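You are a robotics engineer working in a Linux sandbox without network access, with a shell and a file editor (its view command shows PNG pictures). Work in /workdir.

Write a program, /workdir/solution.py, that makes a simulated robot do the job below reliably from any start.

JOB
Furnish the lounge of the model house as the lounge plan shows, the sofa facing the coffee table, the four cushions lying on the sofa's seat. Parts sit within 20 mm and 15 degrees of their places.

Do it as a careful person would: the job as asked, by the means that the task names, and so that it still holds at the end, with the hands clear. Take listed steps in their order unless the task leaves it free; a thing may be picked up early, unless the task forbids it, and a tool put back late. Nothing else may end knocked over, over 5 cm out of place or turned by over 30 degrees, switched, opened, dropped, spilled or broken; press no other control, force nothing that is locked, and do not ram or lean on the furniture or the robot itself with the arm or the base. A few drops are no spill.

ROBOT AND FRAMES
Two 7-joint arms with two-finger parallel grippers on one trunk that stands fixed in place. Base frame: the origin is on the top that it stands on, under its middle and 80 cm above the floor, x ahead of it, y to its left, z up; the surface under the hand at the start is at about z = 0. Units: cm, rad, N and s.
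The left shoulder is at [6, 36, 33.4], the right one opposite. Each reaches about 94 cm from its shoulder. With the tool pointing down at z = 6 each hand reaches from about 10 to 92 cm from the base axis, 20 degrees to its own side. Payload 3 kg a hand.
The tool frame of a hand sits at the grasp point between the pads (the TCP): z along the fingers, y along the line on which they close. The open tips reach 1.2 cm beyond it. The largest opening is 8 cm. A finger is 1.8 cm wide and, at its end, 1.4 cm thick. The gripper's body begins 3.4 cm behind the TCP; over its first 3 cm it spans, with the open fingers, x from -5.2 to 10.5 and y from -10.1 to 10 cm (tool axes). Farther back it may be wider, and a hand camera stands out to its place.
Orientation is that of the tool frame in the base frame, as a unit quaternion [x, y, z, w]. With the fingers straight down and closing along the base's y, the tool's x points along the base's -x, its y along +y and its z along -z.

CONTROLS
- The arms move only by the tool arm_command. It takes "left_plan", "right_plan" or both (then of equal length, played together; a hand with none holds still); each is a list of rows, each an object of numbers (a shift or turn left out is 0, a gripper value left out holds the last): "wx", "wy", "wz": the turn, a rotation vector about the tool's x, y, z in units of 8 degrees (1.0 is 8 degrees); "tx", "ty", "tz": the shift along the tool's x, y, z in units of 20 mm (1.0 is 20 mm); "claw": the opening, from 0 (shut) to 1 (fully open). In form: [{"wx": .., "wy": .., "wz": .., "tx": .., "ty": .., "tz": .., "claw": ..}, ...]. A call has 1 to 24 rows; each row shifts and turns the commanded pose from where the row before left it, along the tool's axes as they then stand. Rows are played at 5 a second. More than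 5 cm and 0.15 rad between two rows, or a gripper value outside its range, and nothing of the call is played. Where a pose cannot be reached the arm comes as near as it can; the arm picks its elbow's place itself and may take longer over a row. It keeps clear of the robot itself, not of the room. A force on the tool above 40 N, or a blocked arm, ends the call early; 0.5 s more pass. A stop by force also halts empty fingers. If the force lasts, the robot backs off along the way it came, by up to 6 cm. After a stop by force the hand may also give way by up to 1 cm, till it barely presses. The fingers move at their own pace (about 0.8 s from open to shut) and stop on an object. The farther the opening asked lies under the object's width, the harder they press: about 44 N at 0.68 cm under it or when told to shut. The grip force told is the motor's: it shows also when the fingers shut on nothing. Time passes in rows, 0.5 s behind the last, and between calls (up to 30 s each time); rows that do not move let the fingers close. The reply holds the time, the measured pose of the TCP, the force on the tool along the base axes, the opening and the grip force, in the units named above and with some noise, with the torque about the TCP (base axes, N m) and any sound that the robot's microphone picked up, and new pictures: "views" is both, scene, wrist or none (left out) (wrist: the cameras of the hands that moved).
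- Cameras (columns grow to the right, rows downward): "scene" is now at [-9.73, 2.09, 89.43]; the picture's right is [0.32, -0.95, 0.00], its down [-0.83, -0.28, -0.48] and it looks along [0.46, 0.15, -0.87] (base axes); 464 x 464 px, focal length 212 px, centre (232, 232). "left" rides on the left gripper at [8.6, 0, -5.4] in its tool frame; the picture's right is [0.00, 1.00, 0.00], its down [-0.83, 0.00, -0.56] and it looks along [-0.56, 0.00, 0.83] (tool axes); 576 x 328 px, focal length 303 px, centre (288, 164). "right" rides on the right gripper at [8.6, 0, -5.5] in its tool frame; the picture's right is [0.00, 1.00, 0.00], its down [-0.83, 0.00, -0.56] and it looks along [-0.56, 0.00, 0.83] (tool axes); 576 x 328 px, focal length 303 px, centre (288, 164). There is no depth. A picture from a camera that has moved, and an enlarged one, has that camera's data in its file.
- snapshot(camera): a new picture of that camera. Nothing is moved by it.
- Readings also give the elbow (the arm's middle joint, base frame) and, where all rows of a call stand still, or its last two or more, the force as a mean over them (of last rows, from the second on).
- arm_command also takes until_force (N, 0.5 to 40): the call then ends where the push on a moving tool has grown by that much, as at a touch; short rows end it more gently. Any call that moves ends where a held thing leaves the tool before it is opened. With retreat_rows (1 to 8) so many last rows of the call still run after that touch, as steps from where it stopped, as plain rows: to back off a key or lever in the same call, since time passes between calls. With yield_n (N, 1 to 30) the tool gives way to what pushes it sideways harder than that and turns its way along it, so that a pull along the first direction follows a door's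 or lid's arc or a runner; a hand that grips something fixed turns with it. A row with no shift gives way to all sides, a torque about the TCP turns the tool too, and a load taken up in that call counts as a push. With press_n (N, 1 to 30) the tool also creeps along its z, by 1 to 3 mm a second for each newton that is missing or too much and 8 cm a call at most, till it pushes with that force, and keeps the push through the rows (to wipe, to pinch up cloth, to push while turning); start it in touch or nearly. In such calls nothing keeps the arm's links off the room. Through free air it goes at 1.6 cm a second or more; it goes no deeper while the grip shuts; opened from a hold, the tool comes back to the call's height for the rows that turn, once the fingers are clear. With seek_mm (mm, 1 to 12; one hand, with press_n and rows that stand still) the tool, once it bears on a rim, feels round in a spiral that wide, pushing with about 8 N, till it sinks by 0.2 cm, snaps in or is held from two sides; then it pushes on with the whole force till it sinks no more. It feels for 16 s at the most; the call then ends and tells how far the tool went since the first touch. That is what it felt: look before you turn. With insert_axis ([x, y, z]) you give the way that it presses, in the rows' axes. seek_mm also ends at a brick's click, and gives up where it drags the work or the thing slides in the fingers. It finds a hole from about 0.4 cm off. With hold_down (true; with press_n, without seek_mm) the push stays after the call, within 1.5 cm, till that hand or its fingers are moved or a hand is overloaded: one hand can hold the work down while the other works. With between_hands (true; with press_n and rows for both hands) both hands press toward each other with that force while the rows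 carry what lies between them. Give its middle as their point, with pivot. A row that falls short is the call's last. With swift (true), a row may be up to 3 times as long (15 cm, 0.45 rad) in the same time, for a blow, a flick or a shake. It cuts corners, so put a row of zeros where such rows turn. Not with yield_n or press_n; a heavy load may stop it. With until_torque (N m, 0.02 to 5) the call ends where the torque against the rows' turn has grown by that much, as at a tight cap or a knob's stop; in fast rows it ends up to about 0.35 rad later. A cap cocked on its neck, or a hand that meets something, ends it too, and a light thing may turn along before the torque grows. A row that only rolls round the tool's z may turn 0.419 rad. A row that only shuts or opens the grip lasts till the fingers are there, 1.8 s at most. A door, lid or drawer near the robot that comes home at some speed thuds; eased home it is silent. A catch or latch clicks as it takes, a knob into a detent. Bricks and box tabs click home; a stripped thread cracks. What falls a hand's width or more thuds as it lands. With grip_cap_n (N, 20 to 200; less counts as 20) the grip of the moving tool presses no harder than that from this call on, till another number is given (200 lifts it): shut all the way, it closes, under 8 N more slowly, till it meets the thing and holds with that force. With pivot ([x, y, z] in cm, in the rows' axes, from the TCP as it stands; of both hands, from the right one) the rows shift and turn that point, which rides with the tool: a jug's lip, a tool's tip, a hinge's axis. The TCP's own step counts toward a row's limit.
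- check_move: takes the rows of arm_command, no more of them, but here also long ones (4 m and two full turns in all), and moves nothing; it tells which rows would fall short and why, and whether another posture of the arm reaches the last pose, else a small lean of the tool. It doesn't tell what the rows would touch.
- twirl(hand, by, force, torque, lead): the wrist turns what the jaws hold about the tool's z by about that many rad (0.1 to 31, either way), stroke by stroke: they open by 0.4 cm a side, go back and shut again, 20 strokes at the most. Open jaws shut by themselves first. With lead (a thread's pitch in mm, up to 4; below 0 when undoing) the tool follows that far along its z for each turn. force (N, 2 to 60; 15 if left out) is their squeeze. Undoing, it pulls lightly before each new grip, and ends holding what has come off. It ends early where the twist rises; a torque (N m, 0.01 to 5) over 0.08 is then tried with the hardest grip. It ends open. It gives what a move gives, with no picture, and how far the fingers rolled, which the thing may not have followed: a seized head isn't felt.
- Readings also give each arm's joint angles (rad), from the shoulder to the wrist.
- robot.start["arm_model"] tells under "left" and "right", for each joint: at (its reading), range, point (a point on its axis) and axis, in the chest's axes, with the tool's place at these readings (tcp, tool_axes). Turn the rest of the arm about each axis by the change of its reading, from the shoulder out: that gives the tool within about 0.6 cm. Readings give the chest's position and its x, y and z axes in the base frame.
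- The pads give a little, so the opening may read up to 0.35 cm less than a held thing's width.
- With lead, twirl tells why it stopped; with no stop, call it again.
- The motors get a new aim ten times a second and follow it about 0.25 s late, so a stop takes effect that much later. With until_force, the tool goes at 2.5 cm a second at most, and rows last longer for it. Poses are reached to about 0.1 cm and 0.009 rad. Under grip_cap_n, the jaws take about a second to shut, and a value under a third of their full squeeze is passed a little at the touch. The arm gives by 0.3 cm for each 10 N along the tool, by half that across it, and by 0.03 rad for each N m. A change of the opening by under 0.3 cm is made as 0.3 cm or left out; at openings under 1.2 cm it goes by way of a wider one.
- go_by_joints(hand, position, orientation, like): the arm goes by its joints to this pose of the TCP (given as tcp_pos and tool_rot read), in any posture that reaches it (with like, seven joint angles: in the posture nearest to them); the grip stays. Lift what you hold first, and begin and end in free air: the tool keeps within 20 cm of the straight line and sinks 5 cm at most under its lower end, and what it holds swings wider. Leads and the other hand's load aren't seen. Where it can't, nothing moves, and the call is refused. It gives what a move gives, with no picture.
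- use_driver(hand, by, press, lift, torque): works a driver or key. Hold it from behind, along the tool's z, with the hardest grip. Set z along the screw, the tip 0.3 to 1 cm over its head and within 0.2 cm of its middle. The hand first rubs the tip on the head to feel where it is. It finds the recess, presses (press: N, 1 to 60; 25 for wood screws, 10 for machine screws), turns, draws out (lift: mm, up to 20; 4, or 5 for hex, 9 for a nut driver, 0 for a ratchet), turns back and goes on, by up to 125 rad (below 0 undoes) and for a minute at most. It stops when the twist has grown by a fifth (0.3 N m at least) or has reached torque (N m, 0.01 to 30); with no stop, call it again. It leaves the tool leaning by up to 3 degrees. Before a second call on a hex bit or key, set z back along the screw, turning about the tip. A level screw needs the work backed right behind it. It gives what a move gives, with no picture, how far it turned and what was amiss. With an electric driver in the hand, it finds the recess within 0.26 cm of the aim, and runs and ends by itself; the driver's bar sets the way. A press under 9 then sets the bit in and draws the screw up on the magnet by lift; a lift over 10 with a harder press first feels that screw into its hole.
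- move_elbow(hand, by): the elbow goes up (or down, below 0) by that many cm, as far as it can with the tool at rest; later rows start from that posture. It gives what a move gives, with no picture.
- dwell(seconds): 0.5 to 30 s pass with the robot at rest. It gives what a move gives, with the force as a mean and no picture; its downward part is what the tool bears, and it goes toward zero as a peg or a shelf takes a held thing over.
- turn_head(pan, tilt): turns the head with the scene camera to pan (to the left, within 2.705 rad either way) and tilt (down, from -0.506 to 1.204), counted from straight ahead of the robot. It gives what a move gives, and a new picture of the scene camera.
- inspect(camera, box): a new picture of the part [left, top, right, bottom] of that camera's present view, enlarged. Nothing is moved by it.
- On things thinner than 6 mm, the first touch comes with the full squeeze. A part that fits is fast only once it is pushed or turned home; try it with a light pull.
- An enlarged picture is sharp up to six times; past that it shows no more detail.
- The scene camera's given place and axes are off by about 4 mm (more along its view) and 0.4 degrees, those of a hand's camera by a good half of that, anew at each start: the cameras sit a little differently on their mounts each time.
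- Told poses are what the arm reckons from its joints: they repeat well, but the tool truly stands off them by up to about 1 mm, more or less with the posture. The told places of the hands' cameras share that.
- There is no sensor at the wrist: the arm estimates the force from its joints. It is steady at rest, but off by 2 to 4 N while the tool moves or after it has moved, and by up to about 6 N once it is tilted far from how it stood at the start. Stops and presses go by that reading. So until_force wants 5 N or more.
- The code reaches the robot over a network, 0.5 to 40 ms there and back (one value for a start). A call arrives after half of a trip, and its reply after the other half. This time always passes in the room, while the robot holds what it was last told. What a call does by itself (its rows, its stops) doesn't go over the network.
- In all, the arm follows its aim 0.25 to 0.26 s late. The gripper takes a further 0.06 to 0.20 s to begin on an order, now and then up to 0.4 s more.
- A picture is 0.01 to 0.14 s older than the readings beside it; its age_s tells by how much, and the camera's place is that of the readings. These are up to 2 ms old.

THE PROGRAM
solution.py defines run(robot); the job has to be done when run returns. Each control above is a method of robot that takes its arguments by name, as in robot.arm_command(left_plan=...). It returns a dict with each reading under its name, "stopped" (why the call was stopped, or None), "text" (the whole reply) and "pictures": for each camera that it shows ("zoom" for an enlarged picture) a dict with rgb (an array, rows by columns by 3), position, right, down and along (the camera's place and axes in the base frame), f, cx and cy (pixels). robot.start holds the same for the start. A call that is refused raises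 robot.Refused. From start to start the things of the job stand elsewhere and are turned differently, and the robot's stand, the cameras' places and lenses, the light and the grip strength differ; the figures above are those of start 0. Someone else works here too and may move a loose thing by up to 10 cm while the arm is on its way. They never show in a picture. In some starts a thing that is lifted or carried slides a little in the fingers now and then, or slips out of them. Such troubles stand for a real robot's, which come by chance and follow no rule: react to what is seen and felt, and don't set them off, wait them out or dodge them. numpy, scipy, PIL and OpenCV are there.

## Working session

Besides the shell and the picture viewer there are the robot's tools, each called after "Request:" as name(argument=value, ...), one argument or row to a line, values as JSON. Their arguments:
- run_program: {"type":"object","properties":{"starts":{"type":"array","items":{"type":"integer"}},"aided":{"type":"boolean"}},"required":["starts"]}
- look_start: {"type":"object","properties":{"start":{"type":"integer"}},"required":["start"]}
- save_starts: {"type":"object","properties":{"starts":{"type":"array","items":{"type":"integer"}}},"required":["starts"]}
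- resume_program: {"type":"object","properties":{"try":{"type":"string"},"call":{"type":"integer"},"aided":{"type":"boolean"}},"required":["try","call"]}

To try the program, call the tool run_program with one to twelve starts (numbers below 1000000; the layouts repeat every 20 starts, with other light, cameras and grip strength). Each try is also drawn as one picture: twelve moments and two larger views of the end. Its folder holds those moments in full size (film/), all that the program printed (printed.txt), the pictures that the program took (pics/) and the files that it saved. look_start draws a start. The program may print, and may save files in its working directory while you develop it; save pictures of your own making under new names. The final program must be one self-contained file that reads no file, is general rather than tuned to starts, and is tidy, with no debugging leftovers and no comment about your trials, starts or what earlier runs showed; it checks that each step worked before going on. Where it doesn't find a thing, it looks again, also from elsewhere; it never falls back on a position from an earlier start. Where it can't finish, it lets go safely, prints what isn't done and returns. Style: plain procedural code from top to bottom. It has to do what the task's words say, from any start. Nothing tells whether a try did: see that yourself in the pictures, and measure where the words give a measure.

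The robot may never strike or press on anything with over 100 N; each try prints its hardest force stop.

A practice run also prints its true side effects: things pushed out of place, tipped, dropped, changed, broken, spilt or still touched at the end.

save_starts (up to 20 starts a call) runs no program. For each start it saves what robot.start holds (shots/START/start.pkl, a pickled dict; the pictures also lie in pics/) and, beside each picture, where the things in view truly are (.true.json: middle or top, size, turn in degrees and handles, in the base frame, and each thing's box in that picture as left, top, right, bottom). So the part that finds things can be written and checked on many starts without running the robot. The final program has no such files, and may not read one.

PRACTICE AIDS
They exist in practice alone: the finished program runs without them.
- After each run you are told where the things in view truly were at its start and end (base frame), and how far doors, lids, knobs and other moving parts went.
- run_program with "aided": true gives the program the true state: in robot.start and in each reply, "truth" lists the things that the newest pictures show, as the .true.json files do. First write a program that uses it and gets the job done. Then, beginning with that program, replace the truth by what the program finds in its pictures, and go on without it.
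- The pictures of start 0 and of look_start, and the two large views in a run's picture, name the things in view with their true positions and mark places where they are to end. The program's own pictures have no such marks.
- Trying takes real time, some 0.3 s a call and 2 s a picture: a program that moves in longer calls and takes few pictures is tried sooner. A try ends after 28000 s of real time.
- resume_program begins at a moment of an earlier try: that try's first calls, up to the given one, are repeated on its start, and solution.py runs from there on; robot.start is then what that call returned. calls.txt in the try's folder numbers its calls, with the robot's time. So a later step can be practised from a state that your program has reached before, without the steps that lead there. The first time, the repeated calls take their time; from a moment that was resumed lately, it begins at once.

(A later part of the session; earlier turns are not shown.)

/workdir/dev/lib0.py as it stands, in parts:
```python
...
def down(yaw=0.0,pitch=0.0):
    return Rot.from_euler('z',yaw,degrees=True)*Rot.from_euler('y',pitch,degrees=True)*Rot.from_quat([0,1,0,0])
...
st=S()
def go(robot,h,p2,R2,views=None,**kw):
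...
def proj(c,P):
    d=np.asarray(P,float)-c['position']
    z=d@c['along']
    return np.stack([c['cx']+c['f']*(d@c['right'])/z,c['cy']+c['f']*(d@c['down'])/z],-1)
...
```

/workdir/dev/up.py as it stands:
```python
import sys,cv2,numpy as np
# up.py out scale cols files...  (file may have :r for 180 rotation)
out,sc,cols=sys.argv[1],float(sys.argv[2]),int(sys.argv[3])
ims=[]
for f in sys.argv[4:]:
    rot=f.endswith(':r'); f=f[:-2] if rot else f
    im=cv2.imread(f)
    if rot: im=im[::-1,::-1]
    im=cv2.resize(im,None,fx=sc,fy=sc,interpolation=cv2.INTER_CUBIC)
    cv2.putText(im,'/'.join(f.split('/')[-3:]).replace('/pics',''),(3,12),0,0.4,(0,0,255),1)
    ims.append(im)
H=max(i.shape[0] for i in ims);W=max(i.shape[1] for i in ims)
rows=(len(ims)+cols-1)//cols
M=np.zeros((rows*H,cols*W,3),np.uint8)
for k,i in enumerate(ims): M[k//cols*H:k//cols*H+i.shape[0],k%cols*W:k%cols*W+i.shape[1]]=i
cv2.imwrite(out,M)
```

View /workdir/v/a.png

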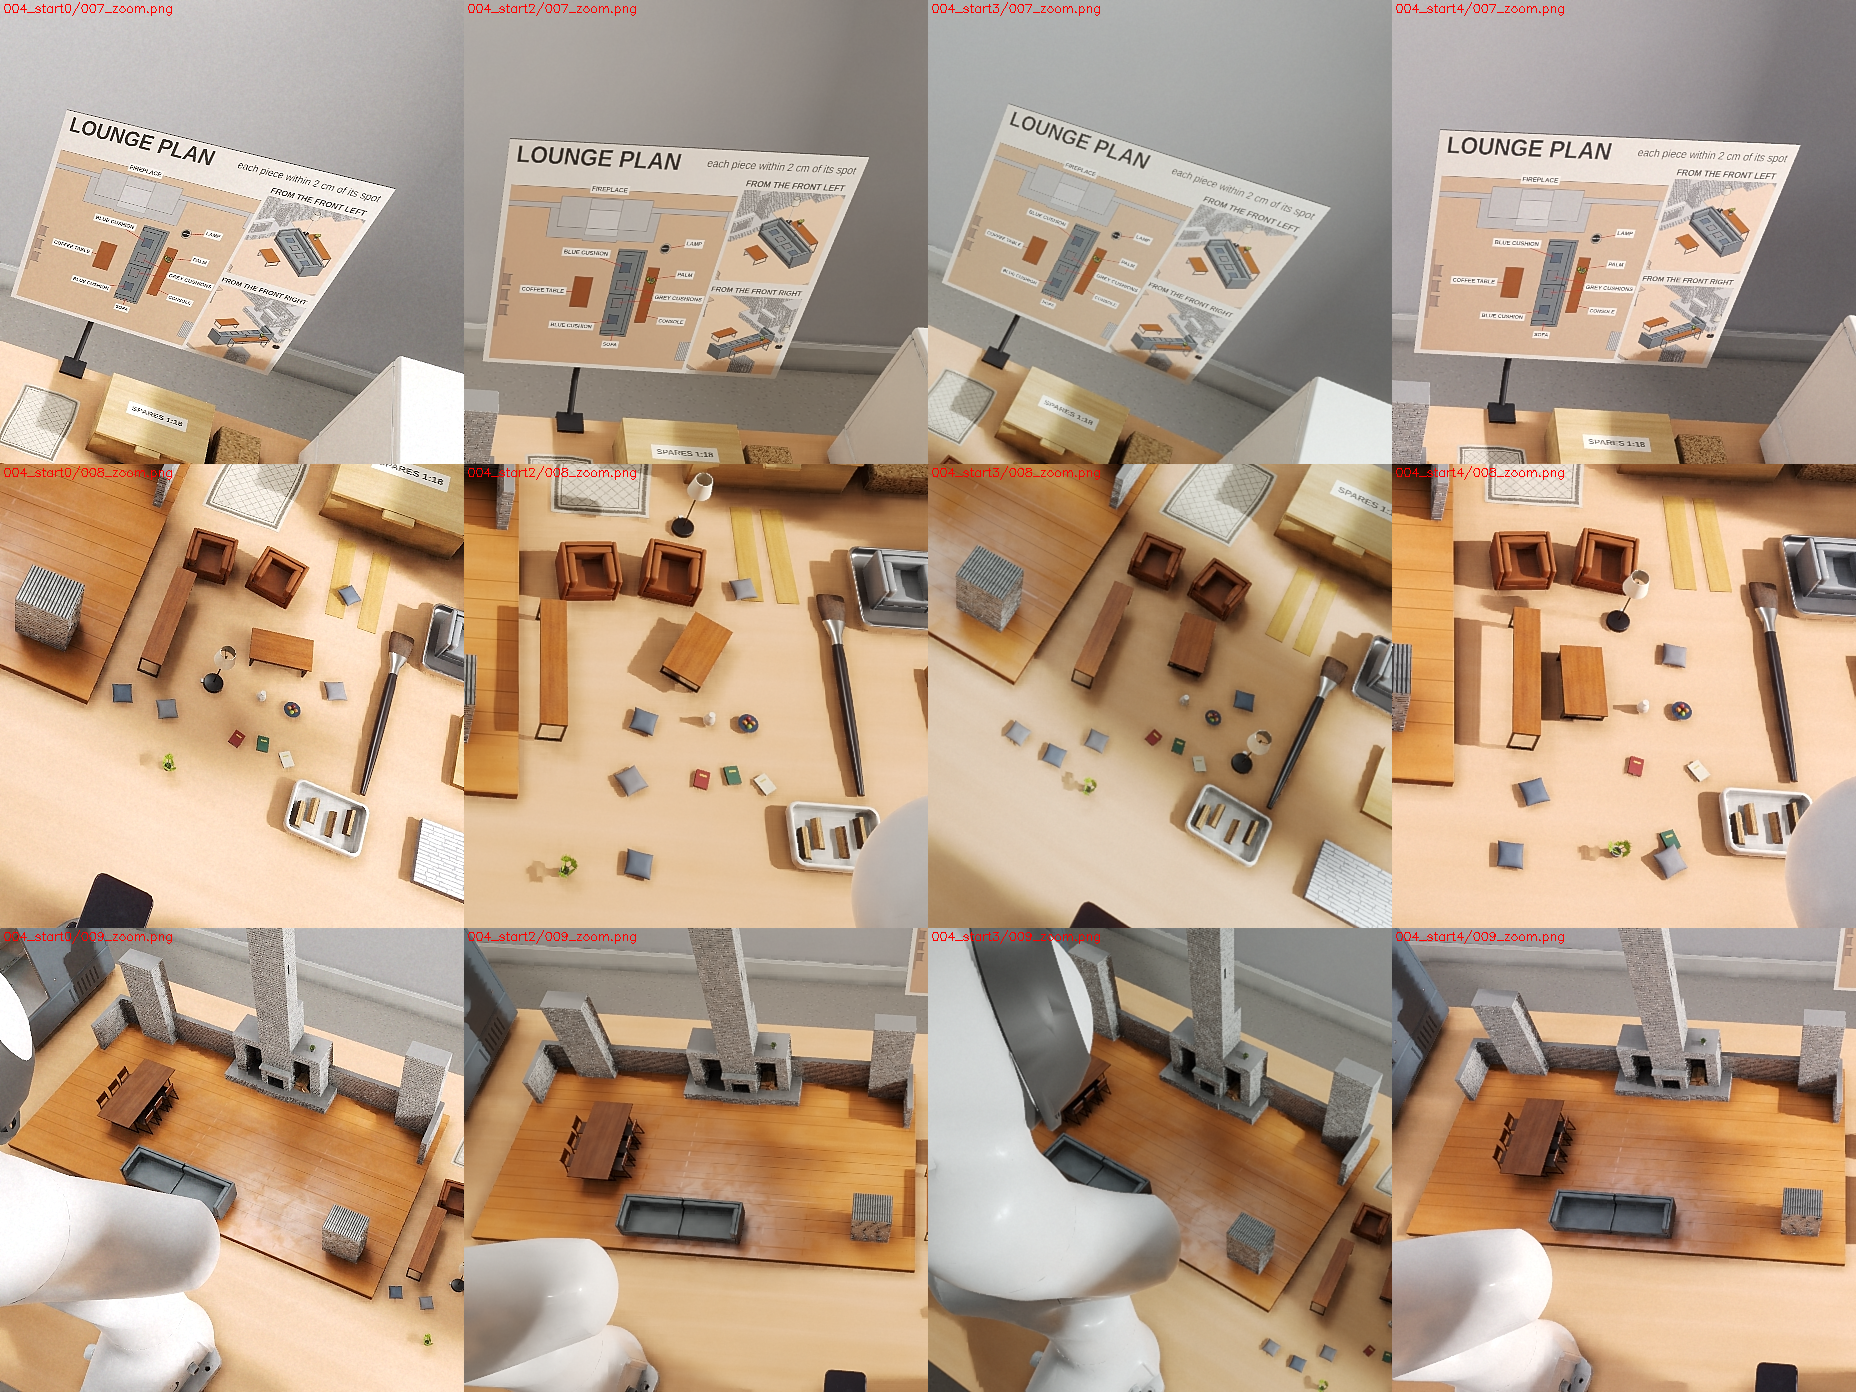

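```bash
cd /workdir; cat >> dev/lib0.py <<'E'
CAM=np.array([8.6,0,-5.45]); ALONG=np.array([-0.561,0,0.828])
def view_pose(target,dist,yaw,tilt):
    # tilt: camera axis from straight down, toward the tool's "ahead"
    R=down(yaw,34.1-tilt)
    return np.array(target,float)-R.apply(CAM+dist*ALONG),R
def zoom(robot,h,k,at=None):
    w,hh=576/k,328/k
    cx,cy=(288,164) if at is None else at
    return robot.inspect(camera=h,box=[int(cx-w/2),int(cy-hh/2),int(cx+w/2),int(cy+hh/2)])
E
cat dev/lib0.py > solution.py; cat >> solution.py <<'E'
def run(robot):
    st.r=robot.start
    D={}
    def keep(n,r,cam): D[n]=(r['pictures'][cam],r.get('truth'))
    def at(n,P,k,h='right'):
        c=st.r['pictures'][h]; keep(n,zoom(robot,h,k,proj(c,P)),'zoom')
    go(robot,'left',[52,10,48],down())
    go(robot,'left',[30,60,48],down(30))
    go(robot,'right',[45,-38,40],down())
    # plan, frontal
    go(robot,'right',[50,-33,38],down(0,-40),views='wrist'); keep('plan',st.r,'right')
    c=st.r['pictures']['right']
    for i,(u,v) in enumerate([(330,130),(330,70),(330,190),(230,130)]): keep('plan%d'%i,zoom(robot,'right',3,(u,v)),'zoom')
    # parts from the side
    go(robot,'right',[30,-26,30],down(0,0))
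    go(robot,'right',[26,-26,13],down(0,-30),views='wrist'); keep('side',st.r,'right')
    at('lamp',[41.4,-27.3,4.2],2.5); at('palm',[47,-30.6,1.1],6); at('coffee',[38.8,-21.9,1.1],3); at('console',[35.3,-15,1.9],2)
    go(robot,'right',[44,-30,14],down(0,0),views='wrist'); keep('top',st.r,'right')
    at('palm2',[47,-30.6,1.1],6); at('cush',[42.5,-31.7,0.4],6)
    go(robot,'right',[30,-20,30],down(0,0))
    go(robot,'right',[30,10,25],down(0,0),views='wrist'); keep('house1',st.r,'right')
    go(robot,'right',[28,2,20],down(70,-20),views='wrist'); keep('house2',st.r,'right')
    at('sofa',[30,28,3],2)
    go(robot,'right',[25,-5,25],down(0,-25),views='wrist'); keep('house3',st.r,'right')
    go(robot,'right',[35,-25,25],down(0,0))
    go(robot,'left',[35,25,30],down(-90,-50),views='wrist'); keep('grip1',st.r,'left')
    at('grip1z',[35,-25,30],2,'left')
    go(robot,'right',[35,-25,25],down(90,0))
    keep('grip2',robot.snapshot(camera='left'),'left')
    at('grip2z',[35,-25,30],2,'left'); at('grip2zz',[35,-25,27],4,'left')
    D['r']={k:v for k,v in st.r.items() if k!='pictures'}
    pickle.dump(D,open('data.pkl','wb'))
E
```

```text
(no output)
```

Request:
run_program(
  starts=[1],
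  aided=true,
)

```text
start 1: the program crashed; ended at 29 s after 27 calls; force stops 0; side effects: none; picture: runs/005_start1/film.png
truly, at the start (base frame, cm): miniature grey sofa middle [30.0, 28.0, 3.2], turned 0.0 degrees; miniature console table middle [35.3, -15.0, 1.9], turned -88.0 degrees; miniature potted palm middle [47.0, -30.6, 1.1], turned 5.0 degrees; miniature floor lamp middle [41.4, -27.3, 4.2], turned -176.0 degrees; miniature coffee table middle [38.8, -21.9, 1.1], turned -77.0 degrees; miniature box tree middle [59.7, 16.3, 12.8], turned -90.0 degrees; miniature log middle [58.9, 17.8, 4.7], turned -90.0 degrees; miniature log middle [58.7, 17.0, 4.4], turned -90.0 degrees; model house middle [45.0, 26.0, 20.6], turned -90.0 degrees; miniature log middle [59.0, 18.5, 4.4], turned -90.0 degrees; miniature log middle [59.0, 16.5, 3.4], turned -90.0 degrees; miniature log middle [58.7, 18.4, 3.5], turned -90.0 degrees; miniature log middle [58.9, 19.0, 3.4], turned -90.0 degrees; resin armchair print middle [48.5, -46.1, 2.2], turned 0.0 degrees; keep box lid middle [65.6, -35.0, 5.9], turned to -0.0 degrees (shut 0.0, open 105.0); curing box door middle [51.0, -69.6, 15.2], turned to 0.0 degrees (shut 0.0, open 115.0)
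truly, at the end (base frame, cm): miniature grey sofa middle [30.0, 28.0, 3.2], turned 0.0 degrees; miniature cushion middle [25.5, -13.8, 0.4], turned 143.0 degrees; miniature cushion middle [42.5, -31.7, 0.4], turned -59.0 degrees; miniature cushion middle [19.8, -24.7, 0.4], turned -88.0 degrees; miniature cushion middle [25.7, -22.0, 0.4], turned 98.0 degrees; miniature console table middle [35.3, -15.0, 1.9], turned -88.0 degrees; miniature potted palm middle [47.0, -30.6, 1.1], turned 5.0 degrees; miniature floor lamp middle [41.4, -27.3, 4.2], turned -176.0 degrees; miniature coffee table middle [38.8, -21.9, 1.1], turned -77.0 degrees; miniature vase middle [33.5, -27.0, 0.9], turned -90.0 degrees; miniature fruit bowl middle [33.5, -30.5, 0.4], turned -90.0 degrees; miniature book middle [28.0, -26.0, 0.2], turned -105.0 degrees; miniature book middle [28.6, -28.7, 0.2], turned -80.0 degrees; miniature armchair middle [48.0, -24.5, 1.8], turned -10.0 degrees; miniature armchair middle [47.5, -16.5, 1.8], turned 5.0 degrees; soft dusting brush middle [37.5, -39.6, 0.5], turned -1.0 degrees
truly, parts that move: keep box lid turns from 0 (shut) to 105 (open) degrees: -0 at the start, -0 to -0 on the way, -0 at the end; curing box door turns from 0 (shut) to 115 (open) degrees: 0 at the start, 0 to 0 on the way, 0 at the end; miniature lamp switch slides from 0 (shut) to 4 (open) mm: 0 at the start, 0 to 0 on the way, 0 at the end
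left at [51.93 10.04 48.03] err 0.09 0.0 [0.372, -0.108, 0.133, 1.813, 0.014, 1.436, 0.504] [10.0, 33.28, 65.7]
left at [30.07 59.95 48.02] err 0.09 0.003 [-0.068, -0.808, -0.476, 2.309, -0.335, 1.58, 0.108] [-12.0, 38.59, 60.51]
right at [ 45.01 -37.95  39.98] err 0.05 0.004 [-0.093, -0.531, 0.037, 2.419, 0.017, 1.25, -0.066] [-2.81, -34.9, 64.82]
right at [ 50.   -33.1   38.04] err 0.11 0.008 [-0.037, -0.635, 0.126, 2.817, 0.082, 0.267, 0.019] [-6.11, -34.49, 63.7]
right at [ 29.96 -25.97  29.95] err 0.07 0.009 [0.169, -0.998, 0.23, 2.943, 0.204, 1.183, 0.218] [-16.19, -37.88, 57.3]
right at [ 28.96 -25.92  25.3 ] err 12.65 0.379 [1.417, -1.684, -0.981, 3.032, -1.138, 1.71, 1.306] [7.89, -68.6, 34.41]
right at [ 29.75 -26.14  24.67] err 18.22 0.136 [1.395, -1.644, -1.016, 3.023, -1.159, 1.672, 1.278] [7.31, -68.61, 35.39]
right at [ 29.97 -20.01  30.01] err 0.03 0.002 [1.634, -1.333, -0.892, 2.796, -0.859, 1.557, 1.367] [14.31, -65.01, 45.89]
right at [30.02  9.97 25.07] err 0.08 0.004 [2.754, -0.723, -1.536, 2.213, -0.822, 1.129, 1.665] [28.2, -36.18, 57.3]
right at [27.95  2.08 19.96] err 0.1 0.013 [2.33, -0.96, -1.461, 2.67, -1.433, 0.791, 0.721] [29.39, -48.69, 52.28]
right at [24.96 -5.03 24.98] err 0.05 0.013 [2.089, -0.822, -0.913, 2.798, -1.19, 1.199, 1.991] [21.4, -49.9, 58.6]
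right at [ 35.09 -24.9   25.09] err 0.16 0.007 [1.496, -1.335, -1.094, 2.803, -1.045, 1.501, 1.187] [10.98, -66.3, 44.39]
left at [35.03 25.04 29.89] err 0.12 0.0 [0.899, -1.269, -1.136, 2.981, -0.258, 0.855, -1.234] [-6.31, 63.5, 46.1]
right at [ 35.   -24.98  24.93] err 0.07 0.008 [1.557, -1.466, -1.127, 2.794, -1.112, 1.616, -0.33] [13.02, -67.21, 40.21]
Traceback (most recent call last):
  File "solution.py", line 82, in run
    at('grip2z',[35,-25,30],2,'left'); at('grip2zz',[35,-25,27],4,'left')
    ~~^^^^^^^^^^^^^^^^^^^^^^^^^^^^^^^
  File "solution.py", line 58, in at
    c=st.r['pictures'][h]; keep(n,zoom(robot,h,k,proj(c,P)),'zoom')
      ~~~~~~~~~~~~~~~~^^^
KeyError: 'left'
```

```bash
cd /workdir; ls runs/005_start1/pics/*.png | xargs -n1 basename | tr '\n' ' '; P=runs/005_start1/pics; python3 dev/up.py v/a.png 1.5 2 $P/004_right.png:r $P/00{5,6,7,8}_zoom.png:r $P/026_left.png:r
```

```text
000_left.png 000_right.png 000_scene.png 005_right.png 006_zoom.png 007_zoom.png 008_zoom.png 009_zoom.png 011_right.png 013_zoom.png 014_zoom.png 015_zoom.png 016_zoom.png 017_right.png 018_zoom.png 019_zoom.png 021_right.png 022_right.png 024_zoom.png 025_right.png 027_left.png 029_zoom.png 031_left.png [ WARN:0@0.012] global loadsave.cpp:275 findDecoder imread_('runs/005_start1/pics/004_right.png'): can't open/read file: check file path/integrity
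Traceback (most recent call last):
  File "/workdir/dev/up.py", line 8, in <module>
    if rot: im=im[::-1,::-1]
               ~~^^^^^^^^^^^
TypeError: 'NoneType' object is not subscriptable
```

```bash
cd /workdir; P=runs/005_start1/pics; python3 dev/up.py v/a.png 1.3 2 $P/005_right.png:r $P/00{6,7,8,9}_zoom.png:r $P/027_left.png:r $P/029_zoom.png:r $P/031_left.png:r;  python3 dev/up.py v/b.png 1.3 2 $P/011_right.png:r $P/01{3,4,5,6}_zoom.png:r $P/021_right.png:r $P/022_right.png:r $P/024_zoom.png:r
```

```text
(no output)
```

View /workdir/v/a.png

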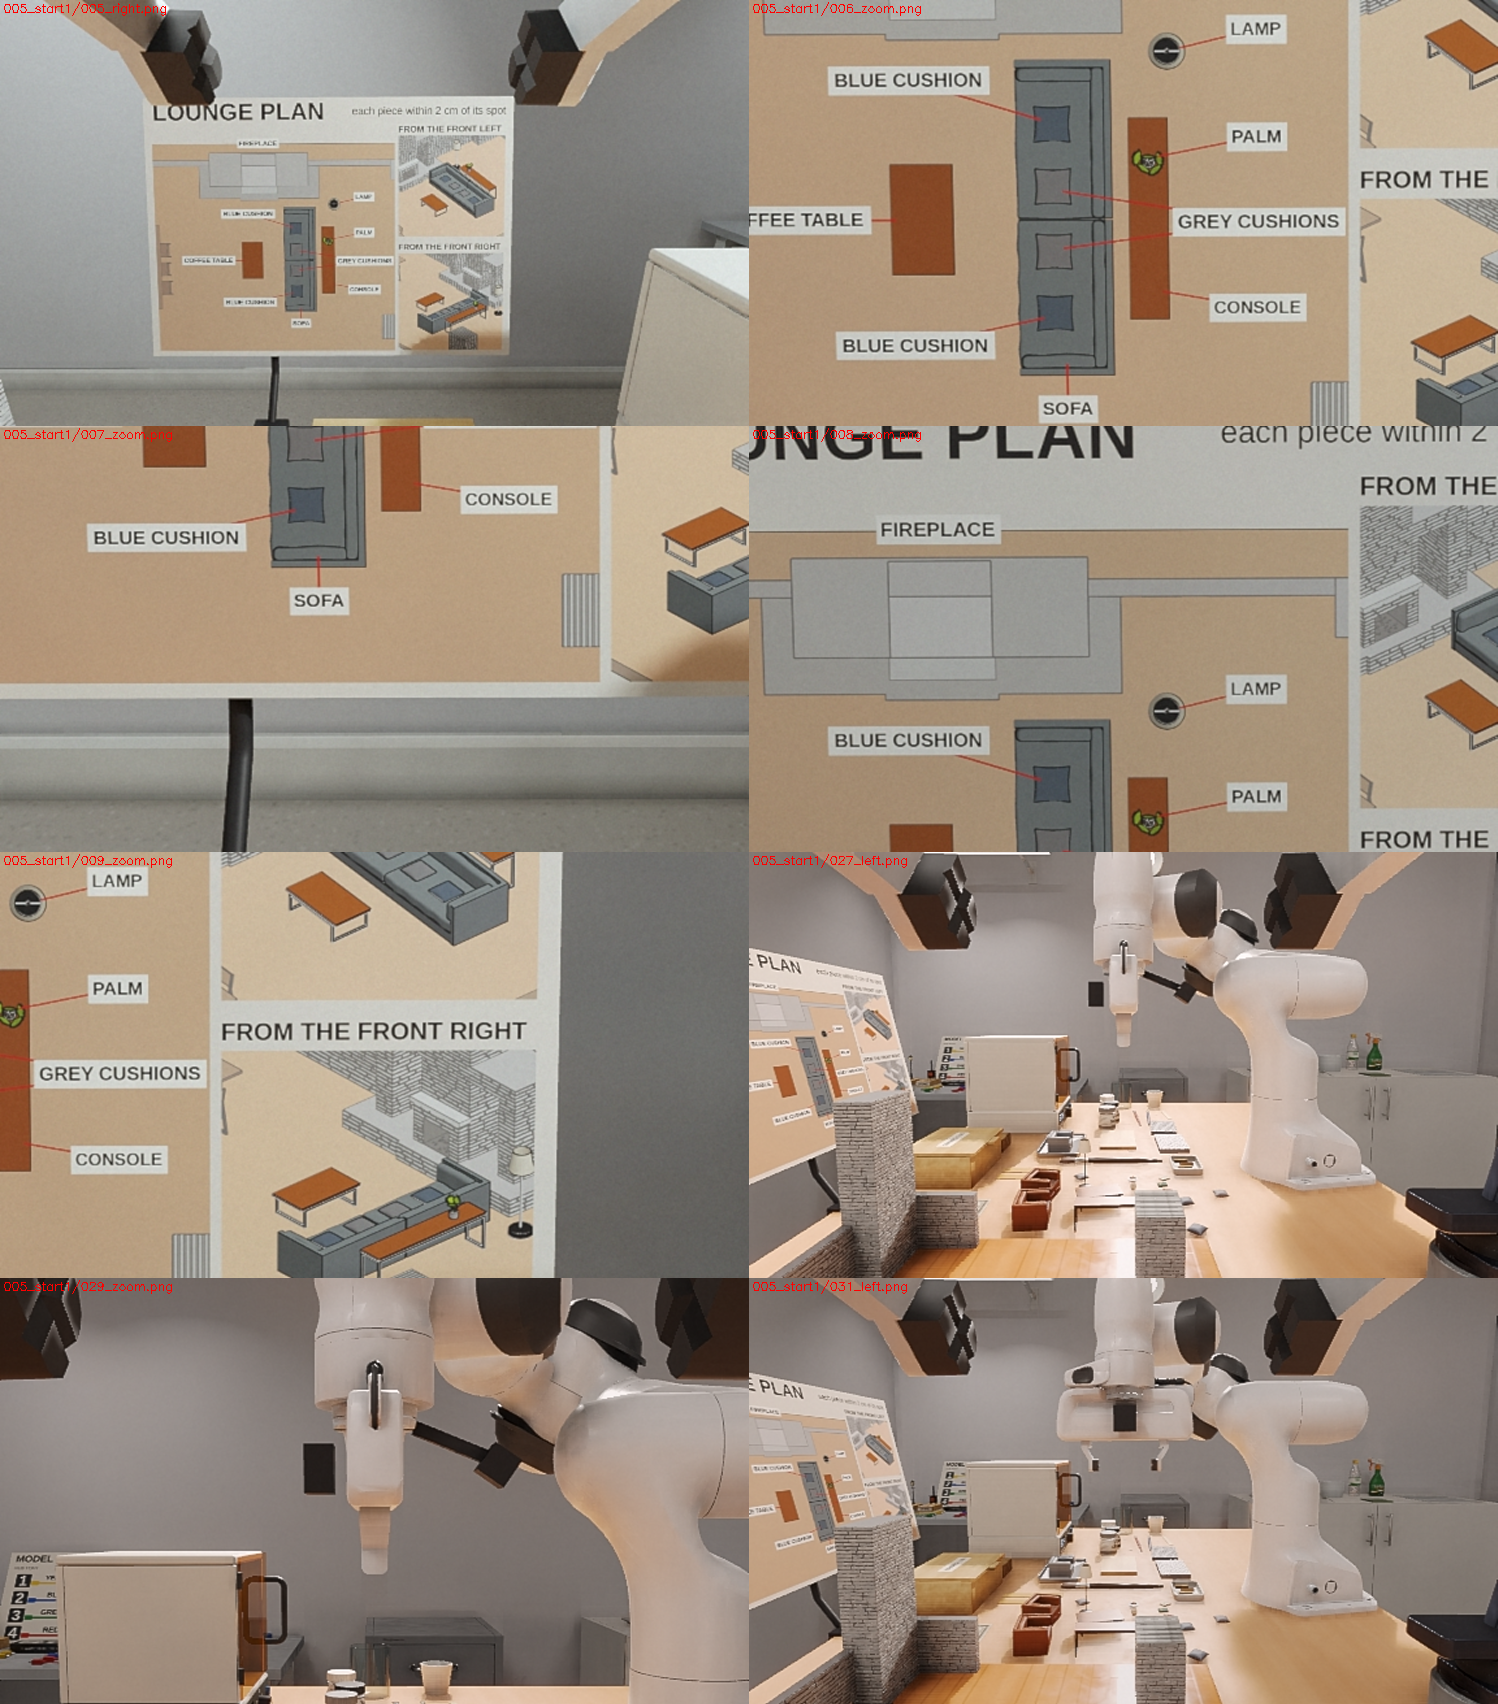

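View /workdir/v/b.png

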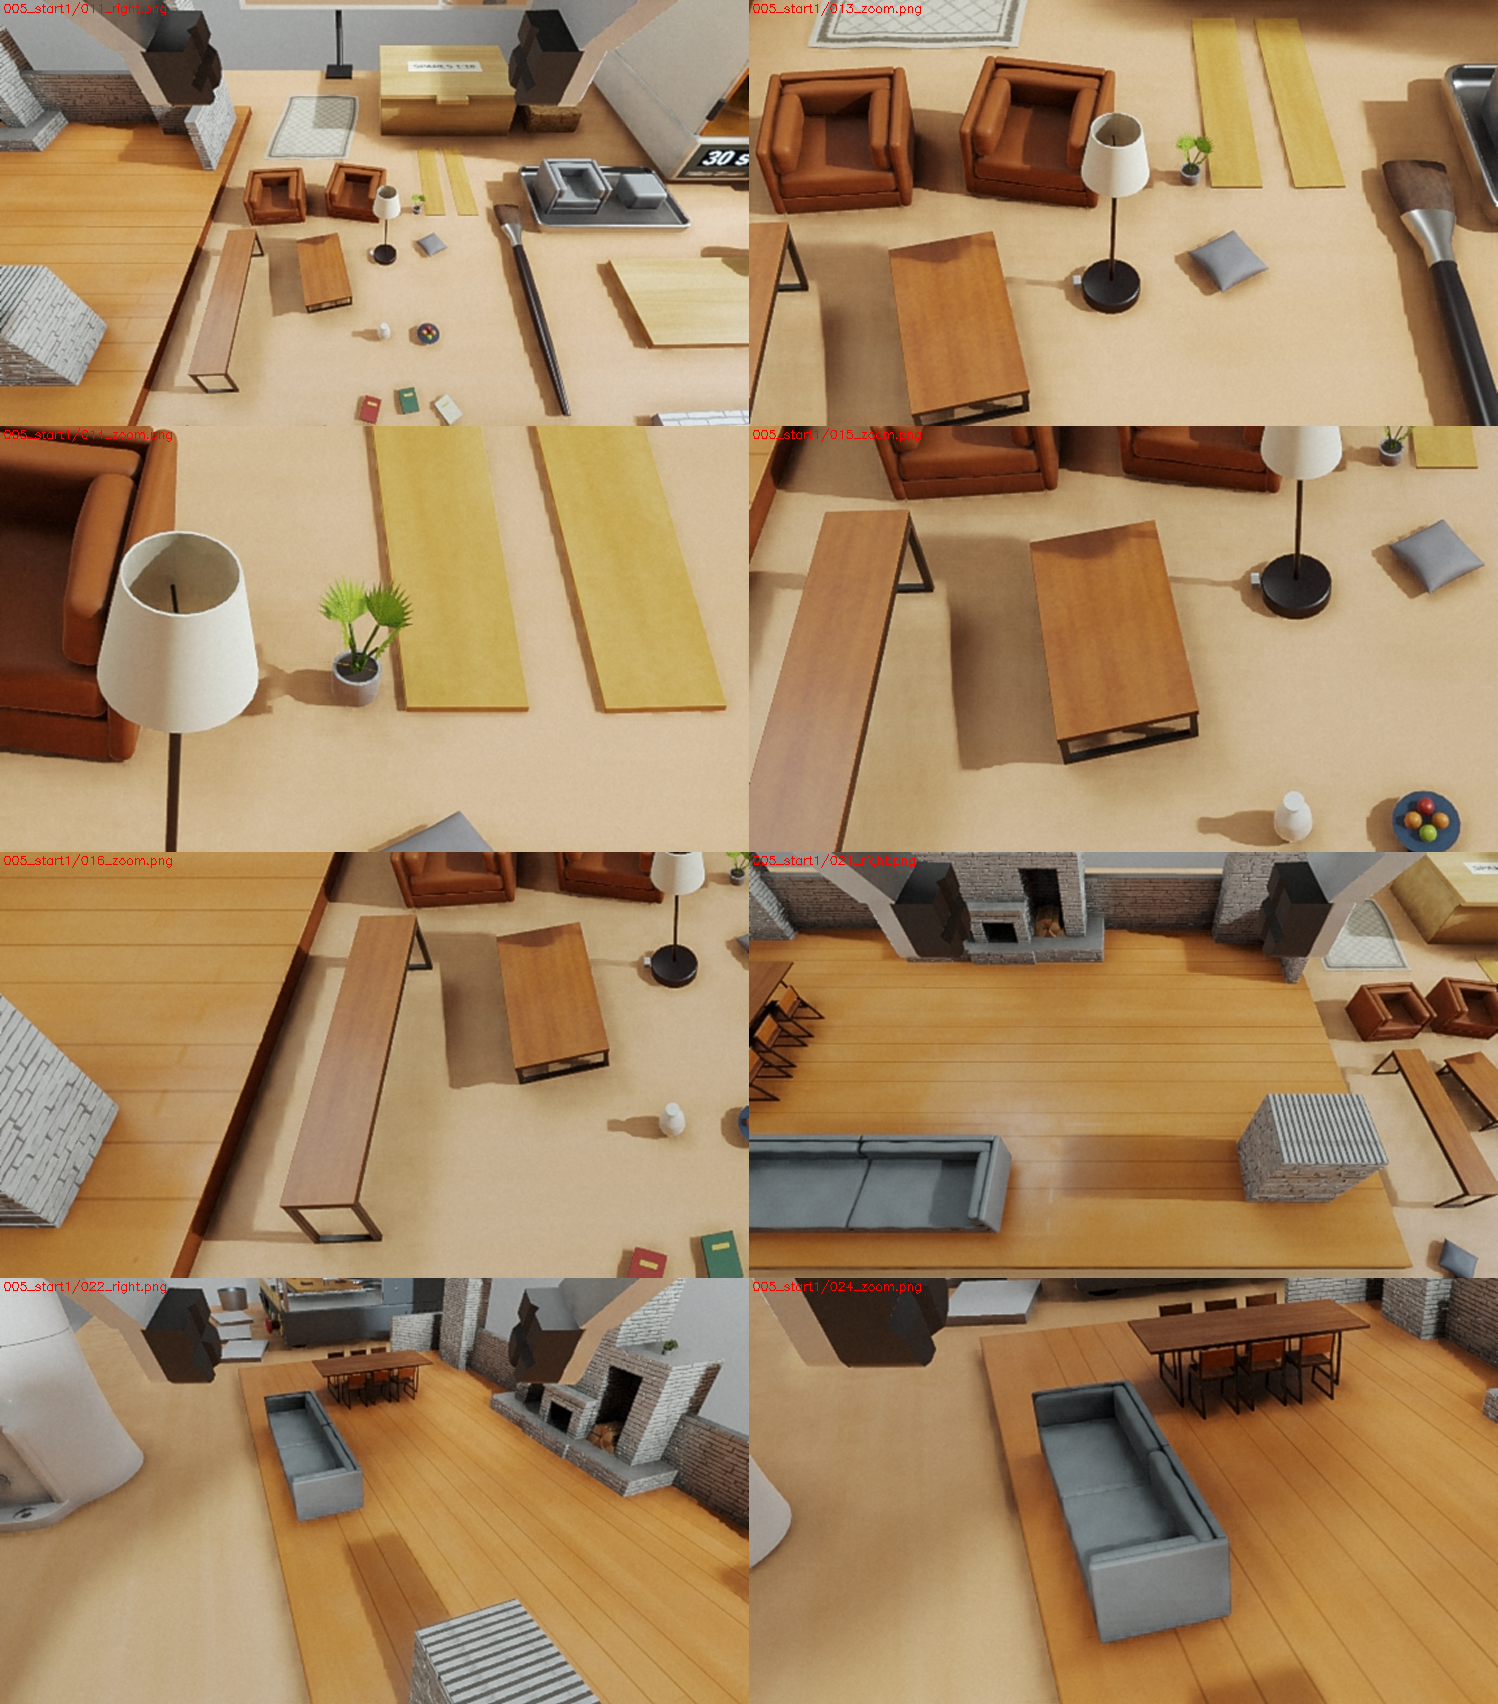

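```bash
cd /workdir; cat > dev/u.py <<'E'
import json,cv2,numpy as np,pickle
def load(p):
    c=json.load(open(p.replace('.png','.json')))
    for k in ('position','right','down','along'): c[k]=np.array(c[k],float)
    c['rgb']=cv2.imread(p)[:,:,::-1].copy()
    return c
def proj(c,P):
    d=np.asarray(P,float)-c['position']; z=d@c['along']
    return np.stack([c['cx']+c['f']*(d@c['right'])/z,c['cy']+c['f']*(d@c['down'])/z],-1)
def ray(c,uv):
    uv=np.asarray(uv,float)
    return c['along']+((uv[...,0:1]-c['cx'])*c['right']+(uv[...,1:2]-c['cy'])*c['down'])/c['f']
def onz(c,uv,z):
    d=ray(c,uv); return c['position']+d*((z-c['position'][2])/d[...,2:3])
def warp(c,O,U,V,w,h,res):
    i,j=np.meshgrid(np.arange(int(w/res)),np.arange(int(h/res)))
    P=np.array(O)+i[...,None]*res*np.array(U)+j[...,None]*res*np.array(V)
    uv=(proj(c,P)-0.5).astype(np.float32)
    return cv2.remap(c['rgb'],uv[...,0],uv[...,1],cv2.INTER_CUBIC)
def save(n,im): cv2.imwrite(n,np.ascontiguousarray(im[:,:,::-1]) if im.ndim==3 else im)
def boxlines(im,c,lo,hi,sc=1,col=(255,0,255)):
    C=np.array([[x,y,z] for x in (lo[0],hi[0]) for y in (lo[1],hi[1]) for z in (lo[2],hi[2])])
    if ((C-c['position'])@c['along']).min()<1: return
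    uv=proj(c,C)*sc
    for a in range(8):
        for b in (1,2,4):
            if not a&b: cv2.line(im,tuple(np.int32(uv[a]*16)),tuple(np.int32(uv[a|b]*16)),col,1,cv2.LINE_AA,4)
E
cat > dev/plan.py <<'E'
import sys; sys.path.insert(0,'dev')
from u import *
P='runs/005_start1/pics/'
c=load(P+'005_right.png')
# corners in the 1.3x rotated montage
q=np.array([[142,95],[515,97],[509,354],[154,356]])/1.3
q=np.array([576,328])-q
g=cv2.cvtColor(c['rgb'],cv2.COLOR_RGB2GRAY)
R=ray(c,q)
u=np.cross(np.cross(R[0],R[1]),np.cross(R[3],R[2])); v=np.cross(np.cross(R[0],R[3]),np.cross(R[1],R[2]))
u/=np.linalg.norm(u); v/=np.linalg.norm(v); print(u,v,u@v)
u=np.array([0,-1.,0]); v=np.array([-abs(v[0]),0,-abs(v[2])]); v/=np.linalg.norm(v); n=np.cross(u,v)
d=45
X=c['position']+R*(d/np.abs(R@n))[:,None]; print(X)
O=X[0]; res=0.03
W=np.linalg.norm(X[1]-X[0]);H=np.linalg.norm(X[3]-X[0])
im=warp(c,O,u,v,W*0.7,H,res)
for f in ('007','008','006'):
    z=load(P+f+'_zoom.png'); w=warp(z,O,u,v,W*0.7,H,res); z['rgb'][:]=255; m=cv2.erode(warp(z,O,u,v,W*0.7,H,res),np.ones((5,5)))>250
    im[m]=w[m]
save('v/plan.png',im); print(im.shape)
E
python3 dev/plan.py
```

```text
[-0.01716617  0.99980016  0.01024508] [-0.20680602  0.00193633 -0.97838005] -0.004537566329423265
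[[ 85.9282146   -6.96492586  37.33887024]
 [ 85.8365751  -48.81304003  36.9053323 ]
 [ 79.69911447 -48.75557471   7.86957709]
 [ 79.68206274  -6.90644286   7.78890691]]
(1006, 976, 3)
```

View /workdir/v/plan.png

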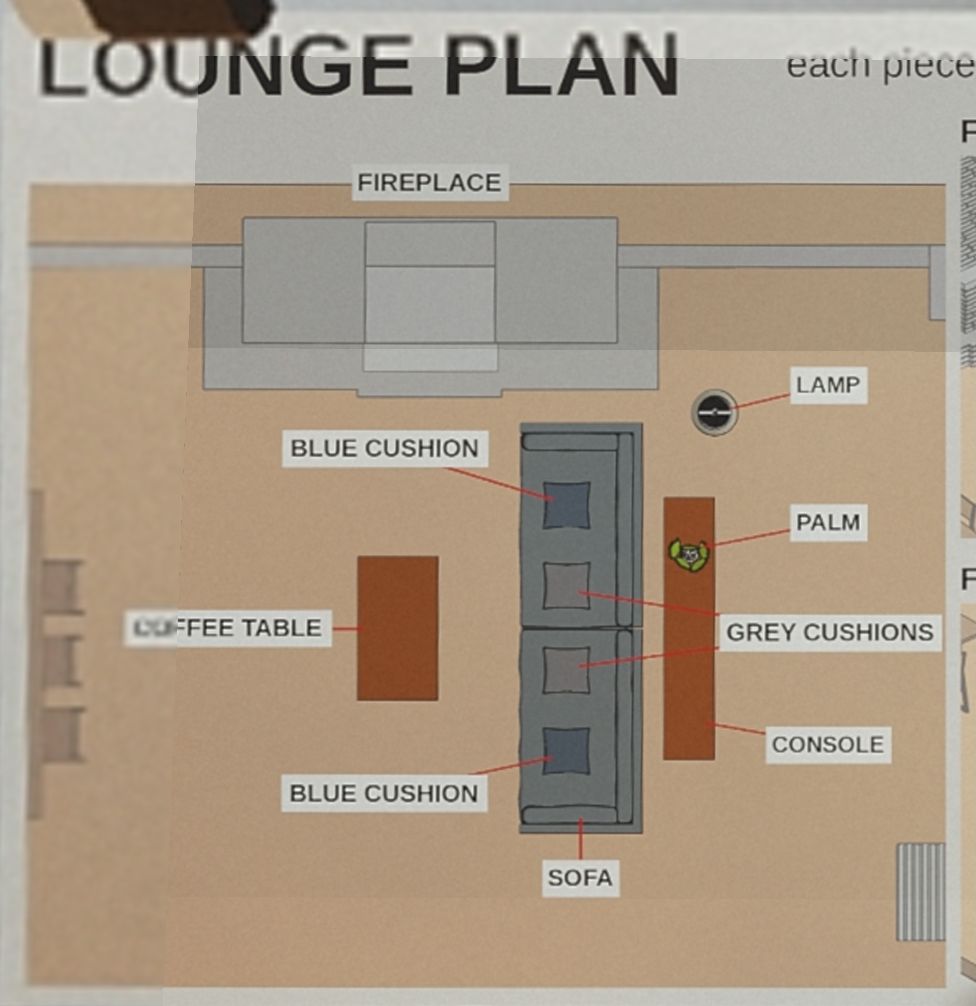

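```bash
cd /workdir
cat > dev/hand.py <<'E'
import sys; sys.path.insert(0,'dev')
from u import *
P='runs/005_start1/pics/'
def grid(im,x0,z0,res,sx):
    for k in range(0,int(im.shape[1]*res)+1,2):
        cv2.line(im,(int(k/res),0),(int(k/res),im.shape[0]),(0,255,255),1); cv2.putText(im,str(x0+sx*k),(int(k/res)+2,12),0,0.4,(255,0,0),1)
    for k in range(0,int(im.shape[0]*res)+1,2):
        cv2.line(im,(0,int(k/res)),(im.shape[1],int(k/res)),(0,255,255),1); cv2.putText(im,str(z0+k),(2,int(k/res)+12),0,0.4,(255,0,0),1)
    return im
res=0.04
a=warp(load(P+'029_zoom.png'),[35.09+8,-24.9,25.09+16],[-1,0,0],[0,0,-1],20,19,res)
b=warp(load(P+'031_left.png'),[35.0+12,-24.98,24.93+16],[-1,0,0],[0,0,-1],24,19,res)
save('v/a.png',np.hstack([grid(a,-8,-16,res,1),grid(b,-12,-16,res,1)]))
B=[((10.33,-14.1,1.2),(17,7.35,2.9)),((12.5,-12.2,1.2),(18.5,5.5,12.2)),((12.5,-6.4,1.2),(18.3,-0.26,41.2)),((11.2,-6.5,1.2),(12.5,-0.2,7)),
((16.1,-34,1.2),(17.1,34,7)),((13.6,-33,1.2),(17.1,-26.95,18)),((-15.74,-30.4,1.2),(-11.15,-25.4,9)),((-20,-36,0),(20,36,1.2)),((6,-34,1.2),(17,-33,7))]
ims=[]
for f in ['runs/005_start1/pics/021_right.png','runs/005_start1/pics/025_right.png','runs/005_start1/pics/027_left.png','runs/005_start1/pics/022_right.png','runs/005_start1/pics/011_right.png','runs/003_start1/pics/009_left.png']:
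    c=load(f); im=cv2.resize(c['rgb'],None,fx=1.5,fy=1.5,interpolation=cv2.INTER_CUBIC)
    for lo,hi in B: boxlines(im,c,np.array(lo)+[45,26,0],np.array(hi)+[45,26,0],1.5,(0,0,255))
    ims.append(im[::-1,::-1])
save('v/b.png',np.vstack([np.hstack(ims[i:i+2]) for i in (0,2,4)]))
E
python3 dev/hand.py
```

```text
(no output)
```

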